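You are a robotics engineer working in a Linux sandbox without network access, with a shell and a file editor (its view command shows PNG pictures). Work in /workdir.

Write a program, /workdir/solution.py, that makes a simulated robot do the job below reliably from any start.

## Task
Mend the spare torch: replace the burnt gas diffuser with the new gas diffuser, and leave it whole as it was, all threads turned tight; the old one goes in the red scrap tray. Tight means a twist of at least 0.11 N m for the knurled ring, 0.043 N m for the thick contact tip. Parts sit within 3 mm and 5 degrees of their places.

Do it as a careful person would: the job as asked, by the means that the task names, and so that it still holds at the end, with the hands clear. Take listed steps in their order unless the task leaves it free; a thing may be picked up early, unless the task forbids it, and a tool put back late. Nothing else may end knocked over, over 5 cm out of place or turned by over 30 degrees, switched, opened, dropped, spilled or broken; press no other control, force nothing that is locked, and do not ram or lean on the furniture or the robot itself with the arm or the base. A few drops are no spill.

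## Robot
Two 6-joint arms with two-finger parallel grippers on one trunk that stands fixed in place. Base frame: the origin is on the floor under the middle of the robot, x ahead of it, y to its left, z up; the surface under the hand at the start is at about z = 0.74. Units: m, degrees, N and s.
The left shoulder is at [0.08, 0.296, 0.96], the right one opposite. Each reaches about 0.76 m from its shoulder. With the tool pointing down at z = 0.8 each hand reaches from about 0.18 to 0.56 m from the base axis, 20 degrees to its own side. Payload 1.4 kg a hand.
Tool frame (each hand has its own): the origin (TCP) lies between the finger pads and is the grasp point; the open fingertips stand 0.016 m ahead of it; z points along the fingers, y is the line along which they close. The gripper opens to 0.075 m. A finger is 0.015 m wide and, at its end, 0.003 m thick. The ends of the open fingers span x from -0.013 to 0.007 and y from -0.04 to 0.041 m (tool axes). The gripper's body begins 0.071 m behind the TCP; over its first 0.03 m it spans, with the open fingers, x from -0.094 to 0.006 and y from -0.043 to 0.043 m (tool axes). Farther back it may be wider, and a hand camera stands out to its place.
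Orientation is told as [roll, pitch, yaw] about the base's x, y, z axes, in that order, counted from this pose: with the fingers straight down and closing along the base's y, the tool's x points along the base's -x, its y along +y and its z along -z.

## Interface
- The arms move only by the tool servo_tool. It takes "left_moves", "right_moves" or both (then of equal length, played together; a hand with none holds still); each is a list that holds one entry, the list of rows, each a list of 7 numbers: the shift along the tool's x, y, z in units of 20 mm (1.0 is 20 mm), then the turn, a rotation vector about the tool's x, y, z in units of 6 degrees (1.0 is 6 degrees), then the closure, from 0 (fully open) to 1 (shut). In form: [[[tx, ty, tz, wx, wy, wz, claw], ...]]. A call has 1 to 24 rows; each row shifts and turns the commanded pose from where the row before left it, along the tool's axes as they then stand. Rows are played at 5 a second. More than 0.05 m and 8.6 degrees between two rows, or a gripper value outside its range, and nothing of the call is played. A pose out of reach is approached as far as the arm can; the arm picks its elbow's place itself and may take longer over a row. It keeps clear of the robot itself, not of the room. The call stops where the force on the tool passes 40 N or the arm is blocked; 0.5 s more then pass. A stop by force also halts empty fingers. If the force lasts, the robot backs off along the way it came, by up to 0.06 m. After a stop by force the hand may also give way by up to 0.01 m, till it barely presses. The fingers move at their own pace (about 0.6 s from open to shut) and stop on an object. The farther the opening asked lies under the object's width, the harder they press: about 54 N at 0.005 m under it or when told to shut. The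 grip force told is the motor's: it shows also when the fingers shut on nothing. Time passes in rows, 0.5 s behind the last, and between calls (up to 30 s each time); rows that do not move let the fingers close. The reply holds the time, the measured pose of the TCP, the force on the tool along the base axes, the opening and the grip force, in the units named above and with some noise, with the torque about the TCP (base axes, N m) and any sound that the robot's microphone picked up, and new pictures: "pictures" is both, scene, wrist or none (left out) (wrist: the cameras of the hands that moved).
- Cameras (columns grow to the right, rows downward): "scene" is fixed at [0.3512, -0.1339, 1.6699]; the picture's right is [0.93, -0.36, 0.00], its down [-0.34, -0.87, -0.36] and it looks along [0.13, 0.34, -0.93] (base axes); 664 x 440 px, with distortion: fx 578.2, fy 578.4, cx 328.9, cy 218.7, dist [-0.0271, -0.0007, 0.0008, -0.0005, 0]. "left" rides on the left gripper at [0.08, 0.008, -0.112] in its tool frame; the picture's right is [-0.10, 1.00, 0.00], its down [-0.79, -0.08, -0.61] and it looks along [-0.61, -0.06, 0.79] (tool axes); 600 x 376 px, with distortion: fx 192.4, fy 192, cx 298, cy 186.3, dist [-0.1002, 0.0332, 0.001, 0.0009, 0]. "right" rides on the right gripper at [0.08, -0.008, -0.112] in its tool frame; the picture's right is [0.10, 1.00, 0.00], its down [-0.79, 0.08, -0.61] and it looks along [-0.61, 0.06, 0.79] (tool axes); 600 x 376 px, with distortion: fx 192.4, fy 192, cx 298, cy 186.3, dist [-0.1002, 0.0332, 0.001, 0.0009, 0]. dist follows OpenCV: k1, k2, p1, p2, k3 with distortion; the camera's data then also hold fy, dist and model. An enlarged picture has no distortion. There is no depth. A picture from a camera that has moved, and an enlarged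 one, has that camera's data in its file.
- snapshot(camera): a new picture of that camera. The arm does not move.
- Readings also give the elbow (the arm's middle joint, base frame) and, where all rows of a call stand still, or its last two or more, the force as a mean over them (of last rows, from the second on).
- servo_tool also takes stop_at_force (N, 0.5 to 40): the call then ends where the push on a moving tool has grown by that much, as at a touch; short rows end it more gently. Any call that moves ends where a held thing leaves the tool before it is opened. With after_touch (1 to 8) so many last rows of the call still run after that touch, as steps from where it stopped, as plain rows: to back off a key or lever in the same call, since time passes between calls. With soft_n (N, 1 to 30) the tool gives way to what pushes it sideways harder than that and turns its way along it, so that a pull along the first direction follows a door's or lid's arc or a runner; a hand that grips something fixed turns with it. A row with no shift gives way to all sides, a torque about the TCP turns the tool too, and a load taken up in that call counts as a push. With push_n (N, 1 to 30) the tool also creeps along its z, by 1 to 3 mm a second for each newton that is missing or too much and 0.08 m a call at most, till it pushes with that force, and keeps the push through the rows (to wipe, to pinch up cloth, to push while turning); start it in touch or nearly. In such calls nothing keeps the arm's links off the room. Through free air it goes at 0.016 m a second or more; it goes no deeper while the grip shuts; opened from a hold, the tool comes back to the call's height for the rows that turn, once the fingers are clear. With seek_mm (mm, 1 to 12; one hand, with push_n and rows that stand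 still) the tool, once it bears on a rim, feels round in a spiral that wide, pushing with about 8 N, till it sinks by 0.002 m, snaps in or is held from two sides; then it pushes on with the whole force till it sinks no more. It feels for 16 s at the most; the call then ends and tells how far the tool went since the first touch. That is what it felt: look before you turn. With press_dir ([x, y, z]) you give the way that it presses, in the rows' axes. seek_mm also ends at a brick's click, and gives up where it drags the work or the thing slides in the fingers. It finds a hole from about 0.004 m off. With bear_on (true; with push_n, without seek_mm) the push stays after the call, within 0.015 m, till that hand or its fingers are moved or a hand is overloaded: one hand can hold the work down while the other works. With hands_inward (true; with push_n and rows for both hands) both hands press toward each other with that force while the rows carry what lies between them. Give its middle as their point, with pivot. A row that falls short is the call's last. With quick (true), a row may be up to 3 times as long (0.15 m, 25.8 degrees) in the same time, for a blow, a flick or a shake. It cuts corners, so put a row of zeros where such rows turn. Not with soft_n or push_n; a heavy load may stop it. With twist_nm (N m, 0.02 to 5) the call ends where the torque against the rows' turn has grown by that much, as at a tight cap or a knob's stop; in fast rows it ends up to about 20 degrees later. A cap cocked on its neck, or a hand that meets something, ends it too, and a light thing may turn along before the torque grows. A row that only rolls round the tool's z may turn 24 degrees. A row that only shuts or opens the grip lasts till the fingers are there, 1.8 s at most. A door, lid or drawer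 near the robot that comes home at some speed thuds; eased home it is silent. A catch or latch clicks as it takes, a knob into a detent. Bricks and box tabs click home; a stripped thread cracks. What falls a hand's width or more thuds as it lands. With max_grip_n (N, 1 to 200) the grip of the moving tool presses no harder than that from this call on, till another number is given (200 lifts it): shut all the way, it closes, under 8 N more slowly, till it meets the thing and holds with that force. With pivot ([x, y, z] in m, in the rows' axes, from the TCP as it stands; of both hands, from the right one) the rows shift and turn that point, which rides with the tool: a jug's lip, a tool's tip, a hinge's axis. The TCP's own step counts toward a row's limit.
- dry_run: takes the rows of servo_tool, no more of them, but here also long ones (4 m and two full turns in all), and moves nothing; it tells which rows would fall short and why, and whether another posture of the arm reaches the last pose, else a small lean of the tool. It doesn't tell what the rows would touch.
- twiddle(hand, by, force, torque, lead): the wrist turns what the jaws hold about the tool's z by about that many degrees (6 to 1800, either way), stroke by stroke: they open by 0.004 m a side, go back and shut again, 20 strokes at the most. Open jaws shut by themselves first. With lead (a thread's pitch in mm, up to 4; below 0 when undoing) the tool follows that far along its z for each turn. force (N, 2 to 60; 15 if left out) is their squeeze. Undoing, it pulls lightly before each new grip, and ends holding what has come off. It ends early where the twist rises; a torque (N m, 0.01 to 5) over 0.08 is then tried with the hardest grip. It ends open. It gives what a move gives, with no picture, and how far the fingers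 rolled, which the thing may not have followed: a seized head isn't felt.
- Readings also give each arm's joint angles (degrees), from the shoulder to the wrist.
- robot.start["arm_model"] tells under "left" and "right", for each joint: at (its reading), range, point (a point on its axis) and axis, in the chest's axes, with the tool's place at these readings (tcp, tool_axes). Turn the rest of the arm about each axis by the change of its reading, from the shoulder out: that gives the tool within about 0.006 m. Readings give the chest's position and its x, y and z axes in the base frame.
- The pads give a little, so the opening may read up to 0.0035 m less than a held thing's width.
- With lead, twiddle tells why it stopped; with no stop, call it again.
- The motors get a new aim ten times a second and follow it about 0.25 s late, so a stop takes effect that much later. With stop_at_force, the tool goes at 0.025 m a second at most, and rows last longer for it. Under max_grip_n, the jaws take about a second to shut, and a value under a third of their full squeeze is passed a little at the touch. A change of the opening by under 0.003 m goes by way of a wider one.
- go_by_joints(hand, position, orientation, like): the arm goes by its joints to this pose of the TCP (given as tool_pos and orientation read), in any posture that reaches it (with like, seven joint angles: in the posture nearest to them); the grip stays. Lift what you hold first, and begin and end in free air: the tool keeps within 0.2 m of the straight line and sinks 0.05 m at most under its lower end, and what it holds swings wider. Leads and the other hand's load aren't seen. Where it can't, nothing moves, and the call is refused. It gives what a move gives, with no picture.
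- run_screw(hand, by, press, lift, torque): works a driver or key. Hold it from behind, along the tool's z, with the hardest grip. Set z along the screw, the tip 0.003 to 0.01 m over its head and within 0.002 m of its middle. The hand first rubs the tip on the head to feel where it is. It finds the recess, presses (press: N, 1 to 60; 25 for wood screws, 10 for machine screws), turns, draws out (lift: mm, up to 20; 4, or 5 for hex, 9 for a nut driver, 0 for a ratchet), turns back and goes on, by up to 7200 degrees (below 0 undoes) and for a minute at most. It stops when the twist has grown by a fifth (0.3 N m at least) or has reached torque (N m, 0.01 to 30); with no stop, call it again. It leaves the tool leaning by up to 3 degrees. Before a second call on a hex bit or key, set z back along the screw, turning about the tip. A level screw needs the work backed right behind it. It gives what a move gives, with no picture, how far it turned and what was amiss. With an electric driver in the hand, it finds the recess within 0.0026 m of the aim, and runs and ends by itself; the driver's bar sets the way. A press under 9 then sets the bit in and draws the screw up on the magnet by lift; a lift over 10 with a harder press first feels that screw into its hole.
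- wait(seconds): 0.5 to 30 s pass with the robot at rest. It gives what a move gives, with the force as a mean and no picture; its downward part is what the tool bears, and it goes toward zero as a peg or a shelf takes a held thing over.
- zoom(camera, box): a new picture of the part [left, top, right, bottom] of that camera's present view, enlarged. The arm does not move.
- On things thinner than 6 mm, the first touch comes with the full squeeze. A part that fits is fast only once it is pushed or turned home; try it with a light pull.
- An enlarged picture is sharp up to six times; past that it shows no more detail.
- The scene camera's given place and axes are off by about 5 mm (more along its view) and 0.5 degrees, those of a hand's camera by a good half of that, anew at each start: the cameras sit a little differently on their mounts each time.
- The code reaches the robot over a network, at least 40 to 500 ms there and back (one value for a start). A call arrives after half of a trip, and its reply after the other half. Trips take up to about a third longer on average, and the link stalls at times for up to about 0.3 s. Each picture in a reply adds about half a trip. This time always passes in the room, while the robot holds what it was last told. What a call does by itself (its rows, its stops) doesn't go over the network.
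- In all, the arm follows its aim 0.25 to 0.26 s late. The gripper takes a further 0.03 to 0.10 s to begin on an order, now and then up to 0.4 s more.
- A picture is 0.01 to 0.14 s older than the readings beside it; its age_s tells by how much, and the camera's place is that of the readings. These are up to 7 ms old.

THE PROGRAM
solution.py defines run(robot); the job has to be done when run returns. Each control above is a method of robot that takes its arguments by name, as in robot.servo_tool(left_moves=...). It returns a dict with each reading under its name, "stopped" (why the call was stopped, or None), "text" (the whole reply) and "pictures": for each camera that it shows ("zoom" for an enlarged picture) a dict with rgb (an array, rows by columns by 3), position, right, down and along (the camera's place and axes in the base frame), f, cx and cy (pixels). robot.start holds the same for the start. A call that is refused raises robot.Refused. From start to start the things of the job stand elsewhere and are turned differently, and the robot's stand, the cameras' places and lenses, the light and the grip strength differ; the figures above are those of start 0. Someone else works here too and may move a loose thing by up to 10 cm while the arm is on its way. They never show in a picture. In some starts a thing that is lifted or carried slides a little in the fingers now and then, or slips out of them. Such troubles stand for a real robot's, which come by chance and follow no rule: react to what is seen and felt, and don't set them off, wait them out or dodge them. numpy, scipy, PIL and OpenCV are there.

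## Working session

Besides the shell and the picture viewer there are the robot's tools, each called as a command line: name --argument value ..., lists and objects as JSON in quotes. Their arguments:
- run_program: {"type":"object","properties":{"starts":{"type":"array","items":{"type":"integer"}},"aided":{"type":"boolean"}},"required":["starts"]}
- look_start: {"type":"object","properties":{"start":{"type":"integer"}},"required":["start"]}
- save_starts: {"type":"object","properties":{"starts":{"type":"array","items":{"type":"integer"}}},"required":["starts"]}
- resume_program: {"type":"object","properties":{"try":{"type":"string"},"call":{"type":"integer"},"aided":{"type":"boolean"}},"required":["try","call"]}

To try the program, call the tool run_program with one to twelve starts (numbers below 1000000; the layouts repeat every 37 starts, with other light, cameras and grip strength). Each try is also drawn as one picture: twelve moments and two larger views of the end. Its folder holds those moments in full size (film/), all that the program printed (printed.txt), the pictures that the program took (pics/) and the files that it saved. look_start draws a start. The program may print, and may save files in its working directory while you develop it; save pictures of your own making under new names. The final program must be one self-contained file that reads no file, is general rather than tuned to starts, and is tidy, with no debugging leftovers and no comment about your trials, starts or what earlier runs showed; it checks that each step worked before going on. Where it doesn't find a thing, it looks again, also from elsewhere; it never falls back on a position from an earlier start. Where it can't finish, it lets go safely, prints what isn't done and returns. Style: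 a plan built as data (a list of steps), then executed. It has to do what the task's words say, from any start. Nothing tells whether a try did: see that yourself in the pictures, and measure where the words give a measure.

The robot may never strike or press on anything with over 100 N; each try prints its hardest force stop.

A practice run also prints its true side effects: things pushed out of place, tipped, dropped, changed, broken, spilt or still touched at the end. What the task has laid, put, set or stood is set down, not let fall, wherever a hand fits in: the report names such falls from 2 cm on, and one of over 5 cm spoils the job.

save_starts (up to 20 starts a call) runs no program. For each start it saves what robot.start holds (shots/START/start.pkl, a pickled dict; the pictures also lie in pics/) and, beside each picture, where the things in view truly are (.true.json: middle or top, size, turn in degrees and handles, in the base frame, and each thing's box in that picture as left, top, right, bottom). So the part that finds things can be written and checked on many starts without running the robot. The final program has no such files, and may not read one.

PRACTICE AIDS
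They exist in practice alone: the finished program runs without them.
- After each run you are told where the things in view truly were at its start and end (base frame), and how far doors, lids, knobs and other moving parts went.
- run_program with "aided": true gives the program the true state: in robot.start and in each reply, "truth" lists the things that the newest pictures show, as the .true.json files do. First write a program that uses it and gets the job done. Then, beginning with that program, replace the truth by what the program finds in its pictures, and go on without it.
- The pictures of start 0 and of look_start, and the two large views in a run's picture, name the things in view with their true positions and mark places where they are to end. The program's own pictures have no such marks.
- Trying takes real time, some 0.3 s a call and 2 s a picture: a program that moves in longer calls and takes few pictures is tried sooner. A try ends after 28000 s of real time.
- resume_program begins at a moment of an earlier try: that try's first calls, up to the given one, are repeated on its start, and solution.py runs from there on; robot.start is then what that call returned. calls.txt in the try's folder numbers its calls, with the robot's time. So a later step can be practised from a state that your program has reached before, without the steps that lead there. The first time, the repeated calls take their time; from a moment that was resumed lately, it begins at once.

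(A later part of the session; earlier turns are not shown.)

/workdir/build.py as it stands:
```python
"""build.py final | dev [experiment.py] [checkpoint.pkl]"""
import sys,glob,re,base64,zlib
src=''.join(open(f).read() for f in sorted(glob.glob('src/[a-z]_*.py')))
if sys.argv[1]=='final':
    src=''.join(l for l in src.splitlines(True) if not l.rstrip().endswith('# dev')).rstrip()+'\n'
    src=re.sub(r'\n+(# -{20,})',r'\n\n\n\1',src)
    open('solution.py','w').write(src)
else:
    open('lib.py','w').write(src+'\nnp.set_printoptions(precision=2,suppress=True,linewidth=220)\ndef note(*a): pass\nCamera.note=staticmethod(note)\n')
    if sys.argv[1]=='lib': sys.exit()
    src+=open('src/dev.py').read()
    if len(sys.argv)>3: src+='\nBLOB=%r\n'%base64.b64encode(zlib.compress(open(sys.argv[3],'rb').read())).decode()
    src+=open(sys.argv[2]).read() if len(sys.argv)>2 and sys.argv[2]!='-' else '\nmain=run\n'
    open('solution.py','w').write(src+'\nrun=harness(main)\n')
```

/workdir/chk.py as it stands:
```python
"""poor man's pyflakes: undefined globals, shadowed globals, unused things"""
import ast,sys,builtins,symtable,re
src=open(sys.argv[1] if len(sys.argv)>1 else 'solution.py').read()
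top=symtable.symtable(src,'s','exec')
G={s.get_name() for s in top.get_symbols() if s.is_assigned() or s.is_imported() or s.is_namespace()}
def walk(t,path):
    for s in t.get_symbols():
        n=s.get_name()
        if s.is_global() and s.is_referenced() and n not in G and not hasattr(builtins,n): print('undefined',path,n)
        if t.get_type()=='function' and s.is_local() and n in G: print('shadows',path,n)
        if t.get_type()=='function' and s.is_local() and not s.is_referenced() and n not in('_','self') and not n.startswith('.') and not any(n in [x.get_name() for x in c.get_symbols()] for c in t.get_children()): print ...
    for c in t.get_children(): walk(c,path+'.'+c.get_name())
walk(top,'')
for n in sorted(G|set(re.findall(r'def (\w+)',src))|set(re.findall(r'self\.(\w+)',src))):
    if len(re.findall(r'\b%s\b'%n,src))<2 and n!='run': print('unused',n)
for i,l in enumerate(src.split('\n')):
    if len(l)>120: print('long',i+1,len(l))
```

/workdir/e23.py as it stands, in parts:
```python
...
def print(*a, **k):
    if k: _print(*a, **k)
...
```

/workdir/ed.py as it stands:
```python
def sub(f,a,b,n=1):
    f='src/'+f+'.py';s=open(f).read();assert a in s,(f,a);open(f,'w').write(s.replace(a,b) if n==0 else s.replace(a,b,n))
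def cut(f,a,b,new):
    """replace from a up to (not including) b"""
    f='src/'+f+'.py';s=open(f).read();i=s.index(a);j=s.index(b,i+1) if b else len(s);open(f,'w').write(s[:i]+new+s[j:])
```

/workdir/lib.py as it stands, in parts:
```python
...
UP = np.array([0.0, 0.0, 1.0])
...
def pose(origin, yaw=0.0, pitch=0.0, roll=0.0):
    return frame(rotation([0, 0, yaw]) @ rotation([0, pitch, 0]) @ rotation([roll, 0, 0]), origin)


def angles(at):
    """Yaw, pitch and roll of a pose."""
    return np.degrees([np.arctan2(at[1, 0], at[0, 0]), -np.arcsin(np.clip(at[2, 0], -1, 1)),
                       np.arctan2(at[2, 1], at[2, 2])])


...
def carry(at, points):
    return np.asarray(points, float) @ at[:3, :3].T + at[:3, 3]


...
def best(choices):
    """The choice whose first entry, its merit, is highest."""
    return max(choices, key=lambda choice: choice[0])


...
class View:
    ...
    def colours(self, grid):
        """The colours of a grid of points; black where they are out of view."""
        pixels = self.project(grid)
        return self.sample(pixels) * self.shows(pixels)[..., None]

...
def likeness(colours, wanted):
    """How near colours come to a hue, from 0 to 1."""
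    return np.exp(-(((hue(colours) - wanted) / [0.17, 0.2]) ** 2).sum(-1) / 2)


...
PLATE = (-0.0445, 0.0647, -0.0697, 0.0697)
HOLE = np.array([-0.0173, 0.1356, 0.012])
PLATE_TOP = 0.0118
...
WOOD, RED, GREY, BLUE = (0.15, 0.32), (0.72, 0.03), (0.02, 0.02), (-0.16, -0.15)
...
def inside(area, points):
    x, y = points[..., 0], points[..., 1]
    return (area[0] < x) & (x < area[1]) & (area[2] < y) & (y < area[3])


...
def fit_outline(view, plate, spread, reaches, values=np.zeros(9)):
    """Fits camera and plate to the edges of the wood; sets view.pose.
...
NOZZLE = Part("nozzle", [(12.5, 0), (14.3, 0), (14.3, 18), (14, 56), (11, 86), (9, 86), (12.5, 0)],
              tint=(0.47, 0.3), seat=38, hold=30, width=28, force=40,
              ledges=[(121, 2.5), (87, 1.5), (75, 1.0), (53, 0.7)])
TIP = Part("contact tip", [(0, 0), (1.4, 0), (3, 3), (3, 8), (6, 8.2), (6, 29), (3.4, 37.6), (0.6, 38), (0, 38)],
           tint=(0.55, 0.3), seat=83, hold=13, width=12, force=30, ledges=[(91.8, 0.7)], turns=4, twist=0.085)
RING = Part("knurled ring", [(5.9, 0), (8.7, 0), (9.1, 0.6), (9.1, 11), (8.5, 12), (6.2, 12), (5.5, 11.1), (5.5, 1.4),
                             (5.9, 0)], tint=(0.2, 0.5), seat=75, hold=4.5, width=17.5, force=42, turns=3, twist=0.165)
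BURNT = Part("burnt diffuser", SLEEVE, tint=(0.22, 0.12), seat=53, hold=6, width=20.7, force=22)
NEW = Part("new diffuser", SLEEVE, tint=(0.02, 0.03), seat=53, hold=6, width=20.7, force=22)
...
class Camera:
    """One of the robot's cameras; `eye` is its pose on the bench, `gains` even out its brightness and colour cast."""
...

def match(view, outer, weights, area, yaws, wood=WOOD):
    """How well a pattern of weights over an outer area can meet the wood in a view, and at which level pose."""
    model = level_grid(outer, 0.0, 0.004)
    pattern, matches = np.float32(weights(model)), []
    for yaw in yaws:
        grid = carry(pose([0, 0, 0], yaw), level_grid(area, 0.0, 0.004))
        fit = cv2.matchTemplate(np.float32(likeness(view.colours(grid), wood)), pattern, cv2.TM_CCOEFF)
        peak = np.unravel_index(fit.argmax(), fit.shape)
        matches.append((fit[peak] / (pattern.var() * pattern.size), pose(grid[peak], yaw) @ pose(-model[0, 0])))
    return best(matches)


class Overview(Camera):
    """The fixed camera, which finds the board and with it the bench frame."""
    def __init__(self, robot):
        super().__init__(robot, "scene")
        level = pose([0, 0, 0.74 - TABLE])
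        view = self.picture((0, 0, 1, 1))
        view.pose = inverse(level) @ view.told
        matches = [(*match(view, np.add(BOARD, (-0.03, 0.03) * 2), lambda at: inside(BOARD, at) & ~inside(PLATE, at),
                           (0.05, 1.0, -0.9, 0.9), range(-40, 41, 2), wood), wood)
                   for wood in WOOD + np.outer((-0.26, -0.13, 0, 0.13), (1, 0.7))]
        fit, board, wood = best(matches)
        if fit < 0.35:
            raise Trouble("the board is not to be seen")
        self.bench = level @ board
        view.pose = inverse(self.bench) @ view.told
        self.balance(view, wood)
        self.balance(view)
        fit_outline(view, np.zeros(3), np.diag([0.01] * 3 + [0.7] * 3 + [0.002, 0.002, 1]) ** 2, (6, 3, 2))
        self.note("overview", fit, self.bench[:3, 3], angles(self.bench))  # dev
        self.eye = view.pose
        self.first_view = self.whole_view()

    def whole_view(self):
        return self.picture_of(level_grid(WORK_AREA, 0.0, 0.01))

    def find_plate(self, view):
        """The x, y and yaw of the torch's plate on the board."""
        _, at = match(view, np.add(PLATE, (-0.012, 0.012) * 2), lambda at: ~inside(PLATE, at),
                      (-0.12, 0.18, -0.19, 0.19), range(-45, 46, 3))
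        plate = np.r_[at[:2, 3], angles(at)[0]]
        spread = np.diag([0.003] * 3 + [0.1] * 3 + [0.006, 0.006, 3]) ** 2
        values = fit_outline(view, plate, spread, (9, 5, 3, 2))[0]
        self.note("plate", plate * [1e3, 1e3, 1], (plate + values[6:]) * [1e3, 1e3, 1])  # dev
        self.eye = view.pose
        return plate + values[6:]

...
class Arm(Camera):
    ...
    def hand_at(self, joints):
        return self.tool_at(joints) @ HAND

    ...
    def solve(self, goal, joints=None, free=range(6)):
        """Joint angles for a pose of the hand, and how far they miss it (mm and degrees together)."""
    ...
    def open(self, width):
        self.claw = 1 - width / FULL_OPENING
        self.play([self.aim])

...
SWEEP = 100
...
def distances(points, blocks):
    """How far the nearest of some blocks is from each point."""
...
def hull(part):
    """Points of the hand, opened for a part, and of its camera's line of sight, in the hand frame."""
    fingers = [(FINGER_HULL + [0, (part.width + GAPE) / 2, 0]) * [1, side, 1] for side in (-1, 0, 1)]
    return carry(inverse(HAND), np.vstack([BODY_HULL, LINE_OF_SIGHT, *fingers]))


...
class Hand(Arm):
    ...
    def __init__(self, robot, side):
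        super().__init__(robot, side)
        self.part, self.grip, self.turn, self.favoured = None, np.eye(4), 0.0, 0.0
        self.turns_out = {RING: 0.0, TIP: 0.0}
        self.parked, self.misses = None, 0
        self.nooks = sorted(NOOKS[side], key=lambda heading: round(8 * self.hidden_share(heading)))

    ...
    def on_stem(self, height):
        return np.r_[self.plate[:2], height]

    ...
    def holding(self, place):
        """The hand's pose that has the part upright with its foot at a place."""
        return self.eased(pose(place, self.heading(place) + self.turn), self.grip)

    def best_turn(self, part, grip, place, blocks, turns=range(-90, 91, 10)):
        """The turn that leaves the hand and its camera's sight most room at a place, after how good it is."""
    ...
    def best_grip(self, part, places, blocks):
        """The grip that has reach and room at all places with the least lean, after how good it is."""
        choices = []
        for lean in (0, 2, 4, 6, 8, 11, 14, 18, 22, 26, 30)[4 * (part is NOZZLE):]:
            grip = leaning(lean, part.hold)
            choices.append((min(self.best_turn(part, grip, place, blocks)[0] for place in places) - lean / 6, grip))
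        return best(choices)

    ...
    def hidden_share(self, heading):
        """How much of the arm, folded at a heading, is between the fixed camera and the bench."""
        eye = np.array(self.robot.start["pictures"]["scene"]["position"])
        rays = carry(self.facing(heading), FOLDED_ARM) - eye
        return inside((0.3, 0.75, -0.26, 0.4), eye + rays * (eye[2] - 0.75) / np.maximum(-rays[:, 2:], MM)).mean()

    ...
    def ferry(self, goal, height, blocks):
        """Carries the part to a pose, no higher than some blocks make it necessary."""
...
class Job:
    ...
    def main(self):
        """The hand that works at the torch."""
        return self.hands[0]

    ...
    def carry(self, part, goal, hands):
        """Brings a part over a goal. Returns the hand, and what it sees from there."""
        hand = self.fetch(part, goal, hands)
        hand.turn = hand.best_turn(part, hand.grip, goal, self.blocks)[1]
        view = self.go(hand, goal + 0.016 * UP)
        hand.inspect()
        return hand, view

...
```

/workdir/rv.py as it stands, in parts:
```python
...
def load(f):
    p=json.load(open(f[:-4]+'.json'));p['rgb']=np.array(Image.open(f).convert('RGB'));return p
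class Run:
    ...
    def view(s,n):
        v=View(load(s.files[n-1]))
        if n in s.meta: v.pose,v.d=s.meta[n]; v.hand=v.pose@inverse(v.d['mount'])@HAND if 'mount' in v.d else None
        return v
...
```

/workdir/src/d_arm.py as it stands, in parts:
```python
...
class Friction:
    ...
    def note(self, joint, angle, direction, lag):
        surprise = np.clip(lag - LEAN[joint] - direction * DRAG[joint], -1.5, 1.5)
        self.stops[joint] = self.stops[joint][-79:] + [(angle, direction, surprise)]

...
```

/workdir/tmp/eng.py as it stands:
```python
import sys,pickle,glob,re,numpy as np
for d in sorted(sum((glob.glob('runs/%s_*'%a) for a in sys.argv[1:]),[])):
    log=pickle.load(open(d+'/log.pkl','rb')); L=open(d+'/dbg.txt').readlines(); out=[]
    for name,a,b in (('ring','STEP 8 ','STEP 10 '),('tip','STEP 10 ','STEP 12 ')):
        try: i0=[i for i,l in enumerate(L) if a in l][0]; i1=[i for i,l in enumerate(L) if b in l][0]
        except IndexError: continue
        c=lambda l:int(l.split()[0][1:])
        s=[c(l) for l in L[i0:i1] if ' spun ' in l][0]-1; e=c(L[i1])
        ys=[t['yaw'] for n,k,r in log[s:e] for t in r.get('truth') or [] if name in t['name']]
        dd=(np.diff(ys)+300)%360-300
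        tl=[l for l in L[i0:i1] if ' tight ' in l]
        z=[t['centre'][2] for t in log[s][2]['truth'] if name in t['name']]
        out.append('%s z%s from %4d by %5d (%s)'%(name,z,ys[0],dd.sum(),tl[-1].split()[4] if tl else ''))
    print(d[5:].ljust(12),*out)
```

```bash
cd /workdir && python3 - <<'EOF'
from ed import *
sub('e_hand',"key=lambda heading: round(8 * self.hidden_share(heading)))","key=self.hidden_share)")
EOF
python3 build.py lib && cat > tmp/fer.py <<'EOF'
import sys,pickle,io,time,types; sys.path.insert(0,'/workdir')
import lib; from lib import *
class U(pickle.Unpickler):
    def persistent_load(s,i): return None if i=='robot' or i[:3]=='jpg' else eval(i[4:])
    def find_class(s,m,n):
        try: return super().find_class(m,n)
        except Exception: return Exception
def test(job,part,a,b,turn_b=None):
    h=job.main; m,g=h.best_grip(part,[a,b],job.blocks) if not part.turns else (0,pose(-part.hold*UP))
    h.grip,h.part=g,part; h.turn=SWEEP if part.turns and a[2]>.1 else h.best_turn(part,g,a,job.blocks)[1]
    h.joints=h.solve(h.holding(a),h.chain.home)[0]; h.turn=h.best_turn(part,g,b,job.blocks)[1]
    h.rise=lambda z:print('rise',round(z*1e3)); h.reset_aim=lambda:0
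    def follow(path,free):
        F=np.array([(h.hand_at(j)@g)[:3,3] for j in path])*1e3
        print(part.name,[(int(np.hypot(*f[:2])),int(f[2])) for f in F],'room',[int(1e3*distances(carry(h.hand_at(j),hull(part)),job.blocks).min()) for j in path],'maxstep',abs(np.diff(path,axis=0)).max(0))
    h.follow=follow; t=time.time(); h.ferry(h.holding(b),job.cruise,job.blocks); print(round(time.time()-t,1))
L=lambda n:U(open('runs/045_start531/ck_s%d.pkl'%n,'rb')).load()[0]
j=L(2); r=j.loose.pop(NOZZLE); test(j,NOZZLE,j.main.on_stem(j.cruise),r+.016*UP); test(j,NOZZLE,r+.018*UP,j.main.on_stem(j.cruise))
j=L(4); r=j.loose.pop(TIP); test(j,TIP,j.main.on_stem(j.cruise),HOLE+.016*UP)
j=L(6); r=j.loose.pop(RING); test(j,RING,j.main.on_stem(j.cruise),r+.016*UP);test(j,RING,r+.018*UP,j.main.on_stem(j.cruise))
j=L(7); r=j.loose.pop(BURNT); test(j,BURNT,j.main.on_stem(j.cruise),r*[1,1,0]+.044*UP)
j=L(7); r=j.loose.pop(NEW); test(j,NEW,r+.018*UP,j.main.on_stem(j.cruise))
EOF
python3 tmp/fer.py
```

```text
rise 139
nozzle [(9, 138), (27, 138), (44, 138), (61, 138), (79, 138), (96, 138), (114, 121), (131, 103), (148, 85), (166, 67), (183, 55), (201, 54), (218, 54), (236, 54), (253, 45), (270, 44), (279, 45), (283, 45), (283, 36), (283, 18), (283, 9), (283, 5)] room [46, 46, 46, 46, 46, 49, 59, 67, 78, 75, 63, 63, 65, 57, 49, 41, 38, 36, 36, 36, 36, 36] maxstep [3.23 3.06 6.19 4.62 0.31 0.91]
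0.2
rise 45
nozzle [(274, 44), (256, 44), (239, 44), (222, 54), (204, 54), (187, 54), (169, 66), (152, 84), (134, 102), (117, 120), (100, 138), (82, 138), (65, 138), (47, 138), (30, 138), (13, 138), (4, 138), (0, 138), (0, 138), (0, 138)] room [40, 47, 55, 63, 64, 63, 75, 79, 71, 62, 49, 46, 46, 46, 46, 46, 46, 46, 46, 46] maxstep [3.25 3.02 6.14 4.6  0.31 0.89]
0.2
rise 109
contact tip [(7, 109), (19, 109), (31, 109), (43, 109), (55, 109), (67, 109), (79, 91), (91, 73), (103, 55), (116, 45), (128, 45), (134, 45), (136, 45), (136, 37), (136, 30), (136, 28)] room [30, 30, 30, 30, 30, 33, 40, 41, 50, 45, 45, 45, 44, 38, 31, 28] maxstep [1.39 1.61 4.47 5.31 1.47 8.82]
0.1
rise 109
knurled ring [(6, 109), (16, 109), (27, 109), (38, 109), (48, 109), (59, 109), (69, 109), (80, 95), (90, 85), (101, 67), (112, 55), (122, 45), (127, 44), (130, 45), (130, 36), (130, 18), (130, 9), (130, 6)] room [21, 21, 21, 21, 21, 23, 26, 27, 31, 27, 30, 36, 39, 39, 39, 31, 25, 21] maxstep [0.33 2.54 5.03 5.17 1.36 8.23]
0.1
rise 45
knurled ring [(123, 48), (109, 66), (95, 84), (81, 94), (66, 108), (52, 108), (38, 108), (24, 108), (10, 108), (3, 108), (1, 108), (1, 108), (1, 108)] room [39, 35, 33, 32, 31, 23, 21, 21, 21, 21, 21, 21, 21] maxstep [0.68 3.27 6.07 5.01 0.03 0.13]
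0.1
rise 109
burnt diffuser [(9, 108), (27, 108), (46, 108), (64, 108), (83, 104), (101, 86), (119, 74), (138, 69), (156, 63), (175, 58), (193, 54), (211, 54), (221, 54), (224, 54), (224, 50), (224, 45), (224, 44)] room [22, 22, 22, 28, 40, 47, 50, 45, 40, 34, 31, 31, 31, 31, 26, 22, 20] maxstep [2.21 3.82 7.3  3.47 0.15 0.35]
0.1
rise 55
new diffuser [(197, 54), (180, 54), (163, 54), (146, 54), (129, 54), (112, 72), (96, 90), (79, 108), (62, 108), (45, 108), (28, 108), (12, 108), (3, 109), (0, 109), (0, 109), (0, 109)] room [31, 31, 31, 31, 31, 43, 39, 35, 24, 22, 22, 22, 22, 22, 22, 22] maxstep [ 1.81  5.6  10.9   5.43  0.98  1.91]
0.1
```

```bash
cd /workdir && python3 build.py dev -
```

```text
(no output)
```

run_program --starts '[523,397,526,529,393,524]' --aided true

```text
start 523: the program ran to its end; ended at 972 s after 591 calls; force stops 0; side effects: none; picture: runs/046_start523/film.png
truly, at the start (base frame, m): new gas diffuser middle [0.474, -0.004, 0.761], turned -132.0 degrees; copper nozzle middle [0.452, 0.1, 0.831], turned -90.0 degrees; scrap top [0.46, -0.135, 0.754], turned -90.0 degrees; spare torch neck middle [0.505, 0.1, 0.795], turned -90.0 degrees; red scrap tray middle [0.46, -0.135, 0.762], turned -90.0 degrees; torch parts board middle [0.52, 0.1, 0.751], turned -90.0 degrees
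truly, at the end (base frame, m): copper nozzle middle [0.452, 0.1, 0.831], turned -96.0 degrees; burnt gas diffuser middle [0.462, -0.14, 0.765], turned -111.0 degrees; scrap top [0.46, -0.135, 0.754], turned -90.0 degrees; red scrap tray middle [0.46, -0.135, 0.762], turned -90.0 degrees
The torch is mended.

start 397: the program ran to its end; ended at 261 s after 154 calls; force stops 0; side effects: none; picture: runs/046_start397/film.png
truly, at the start (base frame, m): new gas diffuser middle [0.377, -0.03, 0.751], turned 61.0 degrees; copper nozzle middle [0.452, 0.15, 0.831], turned -90.0 degrees; scrap top [0.517, -0.02, 0.754], turned 18.0 degrees; spare torch neck middle [0.505, 0.15, 0.795], turned -90.0 degrees; red scrap tray middle [0.517, -0.02, 0.762], turned 18.0 degrees; torch parts board middle [0.52, 0.15, 0.751], turned -90.0 degrees
truly, at the end (base frame, m): new gas diffuser middle [0.377, -0.03, 0.751], turned 61.0 degrees; copper nozzle middle [0.452, 0.15, 0.831], turned -90.0 degrees; scrap top [0.517, -0.02, 0.754], turned 18.0 degrees
Could not pull the nozzle off yet: the nozzle is not where it was.
Could not pull the nozzle off yet: the nozzle is not where it was.
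Could not pull the nozzle off yet: the nozzle is not where it was.
Could not pull the nozzle off yet: the nozzle is not where it was.
Could not pull the nozzle off yet: the nozzle is not where it was.
Could not pull the nozzle off yet: the nozzle is not where it was.
Could not pull the nozzle off yet: the nozzle is not where it was.
Could not pull the nozzle off yet: the nozzle is not where it was.
Not done: pull the nozzle off; unscrew the contact tip; stand the contact tip in its holder; unscrew the knurled ring; set the knurled ring aside; put the burnt diffuser in the scrap tray; slide the new diffuser on; start the knurled ring on its thread; tighten the knurled ring; start the contact tip in its thread; tighten the contact tip; press the nozzle on; see that the burnt diffuser is still in the tray; take the hands clear.

start 526: the program ran to its end; ended at 1196 s after 783 calls; force stops 0; side effects: none; picture: runs/046_start526/film.png
truly, at the start (base frame, m): new gas diffuser middle [0.34, -0.04, 0.751], turned -81.0 degrees; thick contact tip middle [0.452, 0.1, 0.852], turned -90.0 degrees; copper nozzle middle [0.452, 0.1, 0.831], turned -90.0 degrees; scrap top [0.46, -0.135, 0.754], turned -90.0 degrees; red scrap tray middle [0.46, -0.135, 0.762], turned -90.0 degrees; spare torch neck middle [0.505, 0.1, 0.795], turned -90.0 degrees; torch parts board middle [0.52, 0.1, 0.751], turned -90.0 degrees
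truly, at the end (base frame, m): new gas diffuser middle [0.452, 0.099, 0.814], turned -55.0 degrees; thick contact tip middle [0.451, 0.1, 0.852], turned -29.0 degrees; copper nozzle middle [0.451, 0.1, 0.832], turned -46.0 degrees; burnt gas diffuser middle [0.46, -0.137, 0.765], turned -118.0 degrees; scrap top [0.46, -0.135, 0.754], turned -90.0 degrees
Could not pull the nozzle off yet: a move ended early (stopped in row 24 (left hand): the held thing left the tool; the commanded pose is now the measured one).
Could not put the burnt diffuser in the scrap tray yet: the burnt diffuser has slid in the fingers.
Could not press the nozzle on yet: the nozzle has slid in the fingers.
The torch is mended.

start 529: the program ran to its end; ended at 1293 s after 680 calls; force stops 0; side effects: none; picture: runs/046_start529/film.png
truly, at the start (base frame, m): new gas diffuser middle [0.456, 0.005, 0.761], turned -108.0 degrees; thick contact tip middle [0.452, 0.1, 0.852], turned -90.0 degrees; copper nozzle middle [0.452, 0.1, 0.831], turned -90.0 degrees; scrap top [0.427, -0.113, 0.754], turned -156.0 degrees; red scrap tray middle [0.427, -0.113, 0.762], turned -156.0 degrees; spare torch neck middle [0.504, 0.1, 0.795], turned -90.0 degrees; torch parts board middle [0.52, 0.1, 0.751], turned -90.0 degrees
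truly, at the end (base frame, m): new gas diffuser middle [0.451, 0.1, 0.814], turned -101.0 degrees; thick contact tip middle [0.451, 0.101, 0.852], turned -30.0 degrees; copper nozzle middle [0.451, 0.101, 0.832], turned -102.0 degrees; burnt gas diffuser middle [0.428, -0.114, 0.765], turned -115.0 degrees; scrap top [0.427, -0.113, 0.754], turned -156.0 degrees
Could not press the nozzle on yet: the nozzle has slid in the fingers.
The torch is mended.

start 393: the program ran to its end; ended at 1147 s after 679 calls; force stops 0; side effects: none; picture: runs/046_start393/film.png
truly, at the start (base frame, m): new gas diffuser middle [0.36, 0.106, 0.751], turned 41.0 degrees; copper nozzle middle [0.452, 0.1, 0.831], turned -90.0 degrees; scrap top [0.46, -0.135, 0.754], turned -90.0 degrees; spare torch neck middle [0.505, 0.1, 0.795], turned -90.0 degrees; red scrap tray middle [0.46, -0.135, 0.762], turned -90.0 degrees; torch parts board middle [0.52, 0.1, 0.751], turned -90.0 degrees
truly, at the end (base frame, m): new gas diffuser middle [0.452, 0.1, 0.814], turned -32.0 degrees; copper nozzle middle [0.451, 0.1, 0.831], turned -89.0 degrees; burnt gas diffuser middle [0.464, -0.137, 0.765], turned -114.0 degrees; scrap top [0.46, -0.135, 0.754], turned -90.0 degrees
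Could not slide the new diffuser on yet: the new diffuser is not where it was.
The torch is mended.

start 524: the program ran to its end; ended at 862 s after 598 calls; force stops 0; side effects: none; picture: runs/046_start524/film.png
truly, at the start (base frame, m): new gas diffuser middle [0.365, -0.046, 0.751], turned -126.0 degrees; thick contact tip middle [0.452, 0.1, 0.852], turned -90.0 degrees; copper nozzle middle [0.452, 0.1, 0.831], turned -90.0 degrees; scrap top [0.511, -0.076, 0.754], turned 76.0 degrees; red scrap tray middle [0.511, -0.076, 0.762], turned 76.0 degrees; spare torch neck middle [0.505, 0.1, 0.795], turned -90.0 degrees; torch parts board middle [0.52, 0.1, 0.751], turned -90.0 degrees
truly, at the end (base frame, m): new gas diffuser middle [0.452, 0.101, 0.814], turned -105.0 degrees; thick contact tip middle [0.452, 0.101, 0.852], turned -27.0 degrees; copper nozzle middle [0.452, 0.101, 0.832], turned -89.0 degrees; burnt gas diffuser middle [0.516, -0.079, 0.765], turned -103.0 degrees; scrap top [0.511, -0.076, 0.754], turned 76.0 degrees
The torch is mended.
```

```bash
cd /workdir && head -24 runs/046_start397/dbg.txt | cut -c1-200; grep -h -E "overview|plate \[" runs/046_start{523,393}/dbg.txt | cut -c1-160; python3 rv.py 046_start397 3 0.75 1 2 5 7 9 10
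```

```text
#0 p0 0s CHECKPOINT s0 call 1
#0 p0 0s STEP 0 find the torch, the tray and the new diffuser
#5 p1 6s overview 0.433 [0.46 0.13 0.75] [-2. -0. 0.]
#7 p3 6s plate [65.92 -135.29 -18. ] [68.45 -139.4 -18.55]
#8 p4 6s make_out scene new diffuser [-66. -167.5 -10. ] [-74.68 -182.93 0.99] [0. 0. 1.] 0.967
#14 p5 24s mount [4.33 1.28 -7.45 -0.12 0.2 -0.1 ]
#15 p6 24s locate [167 5] [11.87 -15.67 -3.23 0.07 -1.07 -1.61 0.37 -0.36 0.05] [68.45 -139.4 -18.55]
#15 p6 24s gains left [1.03 0.99 0.93]
#19 p7 34s locate [145 3] [-2.48 0.54 0.03 -0.4 -0.27 -0.05 -0.26 0.2 -0.03] [68.82 -139.76 -18.51]
#22 p8 39s locate [137 5] [0.02 -0.6 0.75 0.11 -0.04 0.02 -0.06 -0.44 -0.03] [68.56 -139.56 -18.53]
#22 p8 39s errors [0.91 0.12 -0.28 -1.14 0.08 0.17 0. 1.58 -0.21 4.11 10.04 0. 0. -0.01 -0.01 -0. 0.04 -0.01 0. -0.01 0. -0.04 -0.78 -0.86 0.07 -0.14 -18.56]
#25 p9 45s locate [162 4] [1.12 -0.33 -0.03 0.03 -0.24 -0.12 0.06 0.12 0.03] [68.49 -140. -18.56]
#25 p9 45s tray [65.2 -166.6 46. 56. 28. 18.43] False
#25 p9 45s CHECKPOINT s1 call 26
#25 p9 45s STEP 1 pull the nozzle off
#25 p9 45s fetch left nozzle 9.67 [0. 14. 0.]
#28 p10 52s locate [97 3] [0.37 0.06 1.09 -0.05 -0.08 0.05 0.14 0.05 -0.02] [68.56 -139.88 -18.53]
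#30 p11 54s on_stem left nozzle [72.47 -138.99 39.39] 0.0627 0.162
#30 p11 54s TROUBLE = self.fetch(part, goal, hands) File "solution.py", line 1615, in fetch self.take(hand, part, grip, hand.best_turn(part, grip, places[0], self.blocks)[1]) ~~~~~~~~~^^^^^^^^^^^^^^^^
#36 p12 63s plate [58.75 -138.56 -21. ] [60.05 -137.82 -21. ]
#42 p13 73s locate [165 4] [0.67 0.16 -0.11 0.01 -0.06 0.01 0.36 -0.37 0.02] [60.05 -137.82 -21. ]
#42 p13 73s tray [65.9 -168.7 46. 56. 28. 18.43] False
#42 p13 73s fetch left nozzle 10.2 [0. 11. 0.]
#45 p14 81s locate [99 2] [-0.88 0.11 -0.16 0.08 0.09 0. 0.22 -0.06 0.02] [60.41 -138.2 -20.98]
#5 p1 6s overview 0.508 [0.46 0.11 0.75] [-2. -0. 0.]
#7 p3 6s plate [9.1 11.24 -3. ] [0.69 3.17 -1.12]
#232 p70 424s plate [4.5 11.7 0. ] [-0.57 3.91 -0.1 ]
#591 p147 971s plate [4.5 11.7 0. ] [-0.6 4.32 -0.4 ]
#5 p1 6s overview 0.516 [0.45 0.1 0.75] [0. -0. 0.]
#7 p3 6s plate [4.5 3.7 0. ] [-0.63 -0.29 -0.13]
#246 p78 451s plate [4.5 3.7 0. ] [-1.04 -0.07 -0.34]
#282 p95 530s plate [4.5 3.7 0. ] [-1.03 -0.05 -0.35]
#663 p183 1103s plate [4.5 3.7 0. ] [-1.1 0.01 -0.54]
```

View /workdir/tmp/m.png

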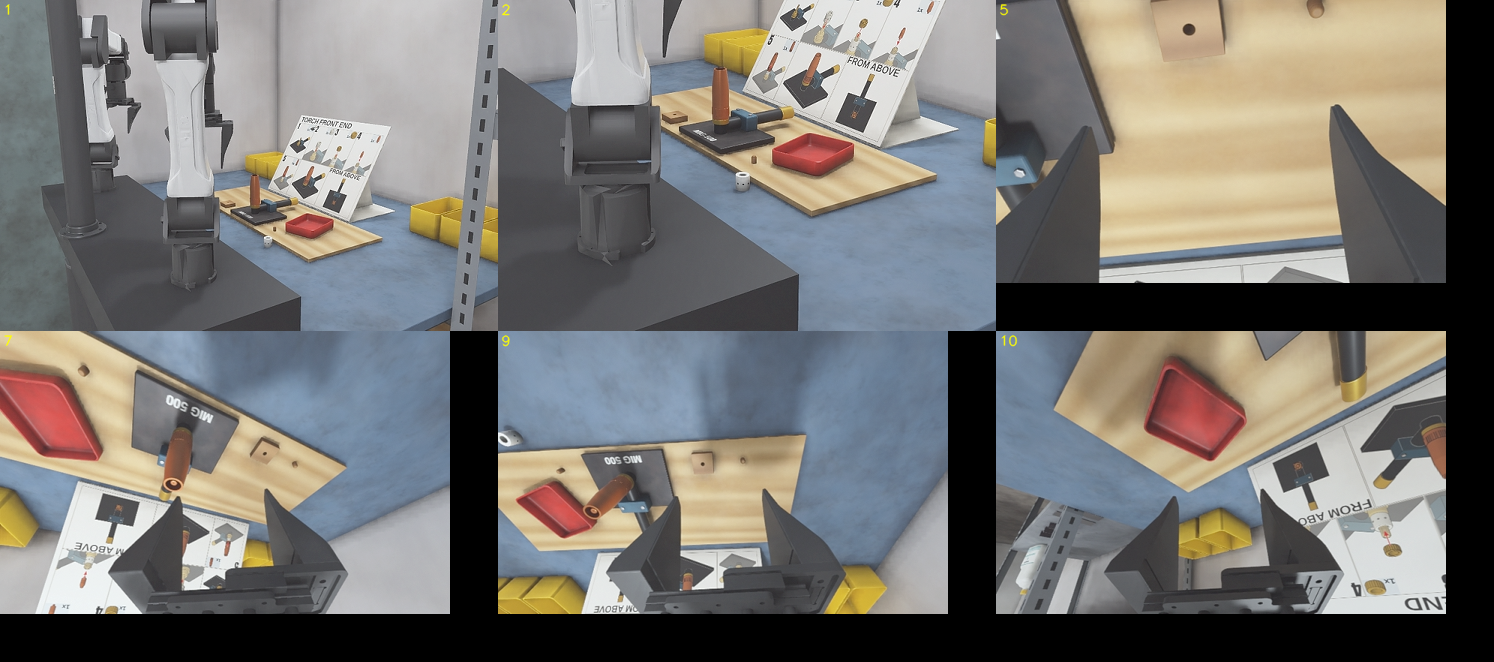

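```bash
cd /workdir && cat > tmp/p47.py <<'EOF'
import sys; sys.path.insert(0,'/workdir')
from ed import *
sub('c_parts','''def match(view, outer, weights, area, yaws, wood=WOOD):
    """How well a pattern of weights over an outer area can meet the wood in a view, and at which level pose."""''',
'''def match(view, outer, weights, area, yaws, tints):
    """How well a pattern of weights over an outer area can meet some hues in a view, and at which level pose."""''')
sub('c_parts','''        fit = cv2.matchTemplate(np.float32(likeness(view.colours(grid), wood)), pattern, cv2.TM_CCOEFF)
''','''        colours = view.colours(grid)
        fit = cv2.matchTemplate(np.float32(sum(likeness(colours, tint) for tint in tints)), pattern, cv2.TM_CCOEFF)
''')
sub('c_parts',"range(-40, 41, 2), wood), wood)","range(-40, 41, 2), [wood]), wood)")
sub('c_parts',"(-0.12, 0.18, -0.19, 0.19), range(-45, 46, 3))","(-0.12, 0.18, -0.19, 0.19), range(-45, 46, 3), [WOOD, RED])")
EOF
python3 tmp/p47.py; python3 build.py lib; cat > tmp/pl.py <<'EOF'
import sys,pickle,glob,json,types; sys.path.insert(0,'/workdir')
import lib; from lib import *
from multiprocessing import Pool
cv2.setNumThreads(1)
def one(k):
    s=pickle.load(open('shots/%d/start.pkl'%k,'rb'))
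    r=types.SimpleNamespace(start=s,zoom=lambda camera,box:{'pictures':{'zoom':s['pictures']['scene']}})
    N=[]; Camera.note=staticmethod(lambda *a:N.append(a))
    try: o=Overview(r)
    except Trouble as t: return k,None
    v=o.whole_view(); out=[]
    for tints,w in (([WOOD],1),([WOOD,RED],1),([WOOD,RED,BLUE],1),([GREY],0)):
        f,at=match(v,np.add(PLATE,(-.012,.012)*2),lambda at:inside(PLATE,at)^bool(w),(-0.12,0.18,-0.19,0.19),range(-45,46,3),tints)
        out+=[f,np.hypot(*at[:2,3])*1e3]
    p=o.find_plate(v)
    return k,np.r_[s['pictures']['scene']['position'],N[0][1],out,p*[1e3,1e3,1]]
if __name__=='__main__':
    ks=[]
    for d in glob.glob('shots/*'):
        e=json.load(open([f for f in glob.glob(d+'/pics/*scene.json') if 'true' not in f][0]))['position']
        ks.append((np.degrees(np.arctan2(e[2]-.75,np.hypot(e[0]-.47,e[1]-.1))),int(d.split('/')[1])))
    ks=[k for _,k in sorted(ks)[:16]]
    for k,r in Pool(2).map(one,ks): print(k,' '.join('%.2f'%x for x in r) if r is not None else None)
EOF
time python3 tmp/pl.py
```

```text
397 -0.18 -0.86 1.16 0.42 0.44 150.50 0.39 21.46 0.24 17.85 0.44 21.46 0.39 -0.91 -1.88
393 0.15 -0.76 1.07 0.51 0.39 150.50 0.38 20.21 0.25 20.21 0.45 24.12 -0.71 5.90 -0.49
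490 0.25 -0.65 1.21 0.70 0.39 20.21 0.40 16.33 0.25 16.33 0.45 12.54 1.27 5.79 -2.30
432 0.11 -0.96 1.50 0.56 0.48 12.54 0.49 12.54 0.27 12.54 0.45 12.54 3.19 2.03 -4.00
452 0.12 -0.65 1.36 0.53 0.47 12.54 0.47 12.54 0.29 12.54 0.48 12.54 -0.12 -2.81 -0.27
376 0.25 -0.61 1.36 0.68 0.53 8.92 0.53 8.92 0.25 7.72 0.42 8.92 0.25 -0.29 -0.47
463 0.17 -0.59 1.47 0.61 0.48 8.92 0.48 8.92 0.29 8.92 0.48 8.92 -0.19 -0.26 -0.04
433 0.16 -0.47 1.50 0.61 0.45 11.47 0.45 11.47 0.21 8.92 0.44 8.92 -0.03 0.11 -0.11
8 0.26 -0.49 1.58 0.63 0.46 8.92 0.45 8.92 0.23 7.72 0.34 8.92 0.15 0.16 0.04
504 0.36 0.55 1.62 0.64 0.58 4.51 0.57 4.51 0.31 0.58 0.44 4.51 0.39 1.92 -0.05
410 0.33 0.50 1.57 0.53 0.55 4.51 0.54 4.51 0.28 0.58 0.41 4.51 0.54 -0.29 0.08
465 0.26 -0.30 1.72 0.66 0.64 5.83 0.63 5.83 0.34 5.83 0.45 5.83 0.19 -0.09 0.10
380 0.24 0.45 1.70 0.67 0.59 4.51 0.58 4.51 0.34 4.51 0.49 4.51 0.21 0.20 -0.06
12 0.29 -0.28 1.70 0.79 0.52 5.83 0.50 5.83 0.25 3.73 0.36 89.84 0.19 0.06 0.02
430 None
445 0.32 -0.27 1.69 0.69 0.60 5.83 0.59 5.83 0.31 3.73 0.43 5.83 0.23 -0.15 0.05
real	0m22.056s
user	0m42.840s
sys	0m0.339s
```

```bash
cd /workdir && cat > tmp/p48.py <<'EOF'
import sys; sys.path.insert(0,'/workdir')
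from ed import *
sub('c_parts',"def match(view, outer, weights, area, yaws, tints):","def match(view, outer, weights, area, yaws, tints, height=0.0):")
sub('c_parts',"        colours = view.colours(grid)\n        fit = cv2","        colours = view.colours(grid + height * UP)\n        fit = cv2")
sub('c_parts',"range(-45, 46, 3), [WOOD, RED])","range(-45, 46, 3), [WOOD, RED], PLATE_TOP / 2)")
EOF
python3 tmp/p48.py; python3 build.py lib; sed -i 's/for tints,w in (.*):/for tints,w in (([WOOD,RED],1),):/; s/range(-45,46,3),tints)/range(-45,46,3),tints,PLATE_TOP\/2)/' tmp/pl.py; python3 tmp/pl.py; cat shots/430/pics/000_scene.json | tr -d ' \n' | cut -c1-300; ls shots/430/pics; grep -h "overview" runs/0{3[1-9],4*}_*/dbg.txt | awk '{print $5}' | sort -n | head -8 | tr '\n' ' '
```

```text
397 -0.18 -0.86 1.16 0.42 0.41 3.73 -1.24 -5.74 -0.36
393 0.15 -0.76 1.07 0.51 0.41 7.72 -0.91 4.39 -0.38
490 0.25 -0.65 1.21 0.70 0.41 8.92 0.83 2.48 -1.73
432 0.11 -0.96 1.50 0.56 0.50 5.83 2.29 -0.63 -2.99
452 0.12 -0.65 1.36 0.53 0.47 5.83 5.34 -3.89 -6.44
376 0.25 -0.61 1.36 0.68 0.53 5.83 2.74 -0.18 -3.06
463 0.17 -0.59 1.47 0.61 0.48 5.83 3.23 -1.16 -3.92
433 0.16 -0.47 1.50 0.61 0.45 8.51 3.98 -0.94 -4.79
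8 0.26 -0.49 1.58 0.63 0.45 5.83 0.16 0.09 0.05
504 0.36 0.55 1.62 0.64 0.56 5.83 0.38 2.01 -0.05
410 0.33 0.50 1.57 0.53 0.55 4.51 0.54 -0.29 0.08
465 0.26 -0.30 1.72 0.66 0.62 5.83 0.19 -0.09 0.10
380 0.24 0.45 1.70 0.67 0.57 4.51 0.21 0.20 -0.06
12 0.29 -0.28 1.70 0.79 0.49 5.83 0.19 0.06 0.02
430 None
445 0.32 -0.27 1.69 0.69 0.57 5.83 0.23 -0.15 0.05
{"position":[-0.02,-0.1706,2.0374],"right":[0.4863,-0.8738,0.0],"down":[-0.7874,-0.4383,-0.4335],"along":[0.3787,0.2108,-0.9012],"f":578.2,"cx":328.9,"cy":218.7,"fy":578.4,"dist":[-0.0271,-0.0007,0.0008,-0.0005,0],"model":"radial","age_s":0.107}
000_left.json
000_left.png
000_left.true.json
000_right.json
000_right.png
000_right.true.json
000_scene.json
000_scene.png
000_scene.true.json
survey survey survey survey survey survey survey survey 
```

View /workdir/shots/430/pics/000_scene.png

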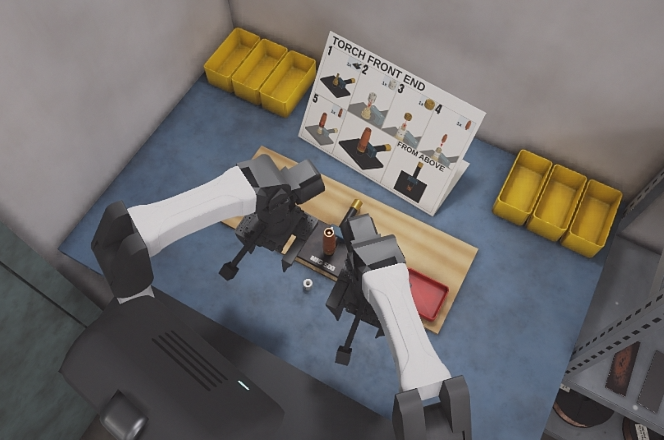

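```bash
cd /workdir && cat > tmp/p49.py <<'EOF'
import sys; sys.path.insert(0,'/workdir')
from ed import *
cut('c_parts',"        plate = np.r_[at[:2, 3], angles(at)[0]]",None,'''        spread, fits = np.diag([0.003] * 3 + [0.1] * 3 + [0.006, 0.006, 3]) ** 2, []
        for x, y, yaw in itertools.product((-0.004, 0.004), (-0.004, 0.004), (-5, 0, 5)):
            view.pose, plate = self.eye, np.r_[at[:2, 3] + (x, y), angles(at)[0] + yaw]
            values, _, counts = fit_outline(view, plate, spread, (9, 5, 3, 2))
            fits.append((counts.sum(), view.pose, plate + values[6:]))
        _, view.pose, plate = best(fits)
        self.note("plate", at[:2, 3] * 1e3, plate * [1e3, 1e3, 1])  # dev
        self.eye = view.pose
        return plate
''')
EOF
python3 tmp/p49.py; python3 build.py lib; time python3 tmp/pl.py; cat > tmp/pl2.py <<'EOF'
import sys,pickle,glob,json,types; sys.path.insert(0,'/workdir')
from rv import *
from multiprocessing import Pool
cv2.setNumThreads(1)
def one(name):
    R=Run(name); s={'pictures':{'scene':load(R.dir+'/pics/000_scene.png')}}
    fs=iter(R.files[:3])
    r=types.SimpleNamespace(start=s,zoom=lambda camera,box:{'pictures':{'zoom':load(next(fs))}})
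    N=[]; Camera.note=staticmethod(lambda *a:N.append(a))
    try: o=Overview(r)
    except Trouble as t: return name,None
    return name,np.r_[s['pictures']['scene']['position'],N[0][1],o.find_plate(o.whole_view())*[1e3,1e3,1]]
if __name__=='__main__':
    ks=[d.split('/')[1] for d in sorted(glob.glob('runs/04[356]_*'))+glob.glob('runs/03[13]_*') if not d.endswith('045_start523')]
    res=Pool(2).map(one,ks); print(len(res))
    for k,r in res:
        if r is None or abs(r[4:]).max()>1 or r[3]<.55: print(k,' '.join('%.2f'%x for x in r) if r is not None else None)
EOF
time python3 tmp/pl2.py
```

```text
397 -0.18 -0.86 1.16 0.42 0.41 3.73 1.47 -4.58 -4.17
393 0.15 -0.76 1.07 0.51 0.41 7.72 0.55 4.41 -2.66
490 0.25 -0.65 1.21 0.70 0.41 8.92 0.50 2.88 -1.32
432 0.11 -0.96 1.50 0.56 0.50 5.83 0.40 -0.25 -0.40
452 0.12 -0.65 1.36 0.53 0.47 5.83 -0.01 -2.97 -0.49
376 0.25 -0.61 1.36 0.68 0.53 5.83 -0.18 -0.56 0.08
463 0.17 -0.59 1.47 0.61 0.48 5.83 -0.18 -0.26 0.02
433 0.16 -0.47 1.50 0.61 0.45 8.51 -0.11 0.05 -0.02
8 0.26 -0.49 1.58 0.63 0.45 5.83 0.09 0.12 0.19
504 0.36 0.55 1.62 0.64 0.56 5.83 0.36 1.94 -0.14
410 0.33 0.50 1.57 0.53 0.55 4.51 0.52 -0.39 0.07
465 0.26 -0.30 1.72 0.66 0.62 5.83 0.18 -0.12 -0.00
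380 0.24 0.45 1.70 0.67 0.57 4.51 0.18 0.19 -0.16
12 0.29 -0.28 1.70 0.79 0.49 5.83 0.29 0.09 -0.14
430 None
445 0.32 -0.27 1.69 0.69 0.57 5.83 0.23 -0.17 -0.04
43
046_start393 0.15 -0.76 1.07 0.52 0.42 -1.08 -1.61
046_start397 -0.18 -0.86 1.16 0.43 0.65 -3.03 -2.17
046_start523 -0.33 -1.09 1.70 0.51 0.74 2.85 -1.26
033_start150 0.14 0.47 1.53 0.71 0.62 0.83 1.01
real	0m24.919s
user	0m47.541s
sys	0m1.027s

real	1m24.885s
user	2m23.540s
sys	0m2.231s
```

```bash
cd /workdir && python3 - <<'EOF'
from ed import *
sub('c_parts',"if fit < 0.35:","if fit < 0.3:")
EOF
python3 tmp/eng.py 046; python3 tmp/eng.py 045; for k in 526 529; do grep -E "inspect|!!" runs/046_start$k/dbg.txt | cut -c1-190 | grep -E "nozzle|burnt|!!"; echo; done; grep -h '!!' runs/046_start{523,393,524}/dbg.txt | cut -c1-120
```

```text
046_start393 ring z[0.834] from  -71 by -1093 (-0.0167) tip z[0.856] from  -22 by -1442 (-0.0222)
046_start397
046_start523 ring z[0.834] from  -71 by -1095 (-0.0222) tip z[0.856] from  -30 by -1441 (-0.0222)
046_start524 ring z[0.834] from  -55 by -1099 (-0.0889) tip z[0.856] from  -28 by -1439 (0.00556)
046_start526 ring z[0.834] from  -58 by -1098 (-0.0778) tip z[0.856] from  -28 by -1441 (-0.00556)
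046_start529 ring z[0.834] from  -73 by -1094 (-0.0222) tip z[0.856] from  -30 by -1440 (-0.00556)
045_start520 ring z[0.834] from  -64 by -1095 (-0.0556) tip z[0.856] from -178 by -1442 (0.172)
045_start521 ring z[0.834] from  -73 by -1097 (-0.0278) tip z[0.856] from  -31 by -1441 (-0.0111)
045_start522 ring z[0.834] from  -72 by -1093 (-0.0611) tip z[0.856] from  -27 by -1442 (-0.00556)
045_start523
045_start524 ring z[0.834] from  -66 by -1097 (-0.0611) tip z[0.856] from  -26 by -1441 (-0.0111)
045_start525 ring z[0.834] from  -77 by -1094 (-0.0222) tip z[0.856] from    0 by -1442 (0.0778)
045_start526
045_start527 ring z[0.834] from  -71 by -1093 (-0.0444) tip z[0.856] from  -30 by -1439 (0.0222)
045_start528 ring z[0.834] from  -72 by -1092 (-0.0444) tip z[0.856] from  -35 by -1442 (-0.0111)
045_start529
045_start530 ring z[0.834] from  -73 by -1094 (-0.0222) tip z[0.856] from  -28 by -1441 (-0.0278)
045_start531 ring z[0.834] from  -71 by -1092 (-0.0444) tip z[0.856] from  -35 by -1437 (0.00556)
#34 p13 56s !! servo_tool None ['heard: pop']
#37 p15 58s inspect nozzle [-4.8 -0.2 -29.6 0. 7.6 0.1] [-4.7 0.1 -29.6 0. 8.3 0.4] 0.803 [-4.7 0.1 -29.6 0. 8.3 0.3] 0.798
#40 p15 66s !! servo_tool stopped in row 24 (left hand): the held thing left the tool; the commanded pose is now the measured one ['stopped in row 24 (left hand): the held thing left the too
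#291 p84 506s inspect burnt diffuser [-1.6 0.3 -6.7 0. 13.9 0.1] [-4.5 0.2 -6.7 0. 9.2 0.1] 0.383 [-1.6 0.2 -11.5 0.1 13. 0.4] 0.554
#297 p86 513s inspect burnt diffuser [-1.6 0.2 -11.5 0.1 13. 0.4] [-1.7 0.2 -11.5 0.2 13.5 0.7] 0.604 [-2.2 0.2 -11.1 0.2 15.1 0.7] 0.632
#327 p97 556s inspect burnt diffuser [-1.8 0.6 -5.6 0. 13.8 0. ] [-1.7 -0. -5.5 0. 12.2 0.1] 0.538 [-2.1 -0. -5.1 0. 12.4 0.2] 0.549
#332 p99 564s inspect burnt diffuser [-1.7 -0. -5.5 0. 12.2 0.1] [-1.9 0. -5.5 0.1 12.4 0.3] 0.516 [-2.6 -0. -4.9 -0. 14.7 -0.1] 0.527
#698 p176 1070s inspect nozzle [-4.4 0.3 -30.8 -0. 8. -0.2] [-4.3 -0.3 -30.8 -0. 0.2 -0.3] 0.484 [-10.1 -0.3 -44.6 -0. 9.4 -0.2] 0.803
#704 p178 1078s inspect nozzle [-10.1 -0.3 -44.6 -0. 9.4 -0.2] [-10.1 -0.2 -44.6 -0. 9.4 -0.2] 0.761 [-10.2 -0.2 -44.5 -0. 9.3 -0.2] 0.761
#730 p188 1116s inspect nozzle [-4.5 1.4 -31.1 0. 7.9 0.2] [-4.9 0.1 -31.1 0. 8.7 0.3] 0.872 [-4.7 0.1 -31.7 0. 9.1 0.3] 0.855
#735 p190 1125s inspect nozzle [-4.9 0.1 -31.1 0. 8.7 0.3] [-5. 0. -31.2 0. 8.7 0.2] 0.843 [-4.8 -0. -31.5 0. 9. 0.2] 0.823
#774 p204 1186s !! servo_tool None ['heard: snap']

#38 p13 79s !! servo_tool None ['heard: pop']
#41 p15 81s inspect nozzle [-5.7 0.1 -29.4 0. 7.9 0.2] [-5.7 0.1 -29.4 0. 8.4 0.2] 0.826 [-5.5 0.1 -29.7 0. 8.6 0.2] 0.821
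#46 p17 91s inspect nozzle [-5.7 0.1 -29.4 0. 8.4 0.2] [-5.9 0.1 -29.4 0. 8.1 0.2] 0.858 [-5.6 0.1 -30. 0. 8.6 0.2] 0.849
#229 p65 464s inspect burnt diffuser [-0.2 -0.1 -5.1 -0. 10.5 -0.1] [0.4 0.2 -5.1 0.1 9.3 0.5] 0.516 [0.3 0.2 -4.9 0.1 9.3 0.3] 0.511
#233 p67 471s inspect burnt diffuser [0.4 0.2 -5.1 0.1 9.3 0.5] [-1.1 0.1 -5.1 0. 9. 0. ] 0.478 [-0.4 0.1 -6.1 -0. 9.9 -0.1] 0.571
#579 p133 1064s inspect nozzle [-4.2 0.1 -30.6 -0. 7.5 -0.1] [-7. -0.1 -30.6 0.1 14.4 0.4] 0.587 [-7.8 -0.3 -50.1 -0. 8.4 -0.2] 0.855
#585 p135 1074s inspect nozzle [-7.8 -0.3 -50.1 -0. 8.4 -0.2] [-7.7 -0.2 -50.1 -0. 8.4 -0.2] 0.815 [-7.7 -0.2 -50.2 -0. 8.4 -0.2] 0.815
#628 p154 1191s inspect nozzle [-5.5 0.8 -29.6 0. 8.6 0.3] [-5.9 0.1 -29.6 0. 8.8 0.2] 0.832 [-5.5 0. -30.3 0. 9.5 0.1] 0.832
#633 p156 1202s inspect nozzle [-5.9 0.1 -29.6 0. 8.8 0.2] [-6.8 0. -29.6 -0. 6.1 -0.1] 0.671 [-5.5 -0.1 -32.8 0. 9. 0. ] 0.835
#671 p168 1280s !! servo_tool None ['heard: snap']

#39 p15 74s !! servo_tool None ['heard: pop']
#580 p144 956s !! servo_tool None ['heard: snap']
#46 p23 96s !! servo_tool None ['heard: pop']
#654 p180 1093s !! servo_tool None ['heard: snap']
#35 p13 57s !! servo_tool None ['heard: pop']
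#589 p143 853s !! servo_tool None ['heard: snap']
```

```bash
cd /workdir && cp -r src src_047 && python3 build.py final && python3 chk.py | grep -v "unused local"; awk 'length>120{print FILENAME": "FNR}' solution.py; grep -n -E "dev|note\(|tell\(|truth" solution.py; wc -l solution.py
```

```text
683:    def note(self, joint, angle, direction, lag):
855:            self.friction.note(j, self.joints[j], way[j], self.aim[j] - self.joints[j])
1863 solution.py
```

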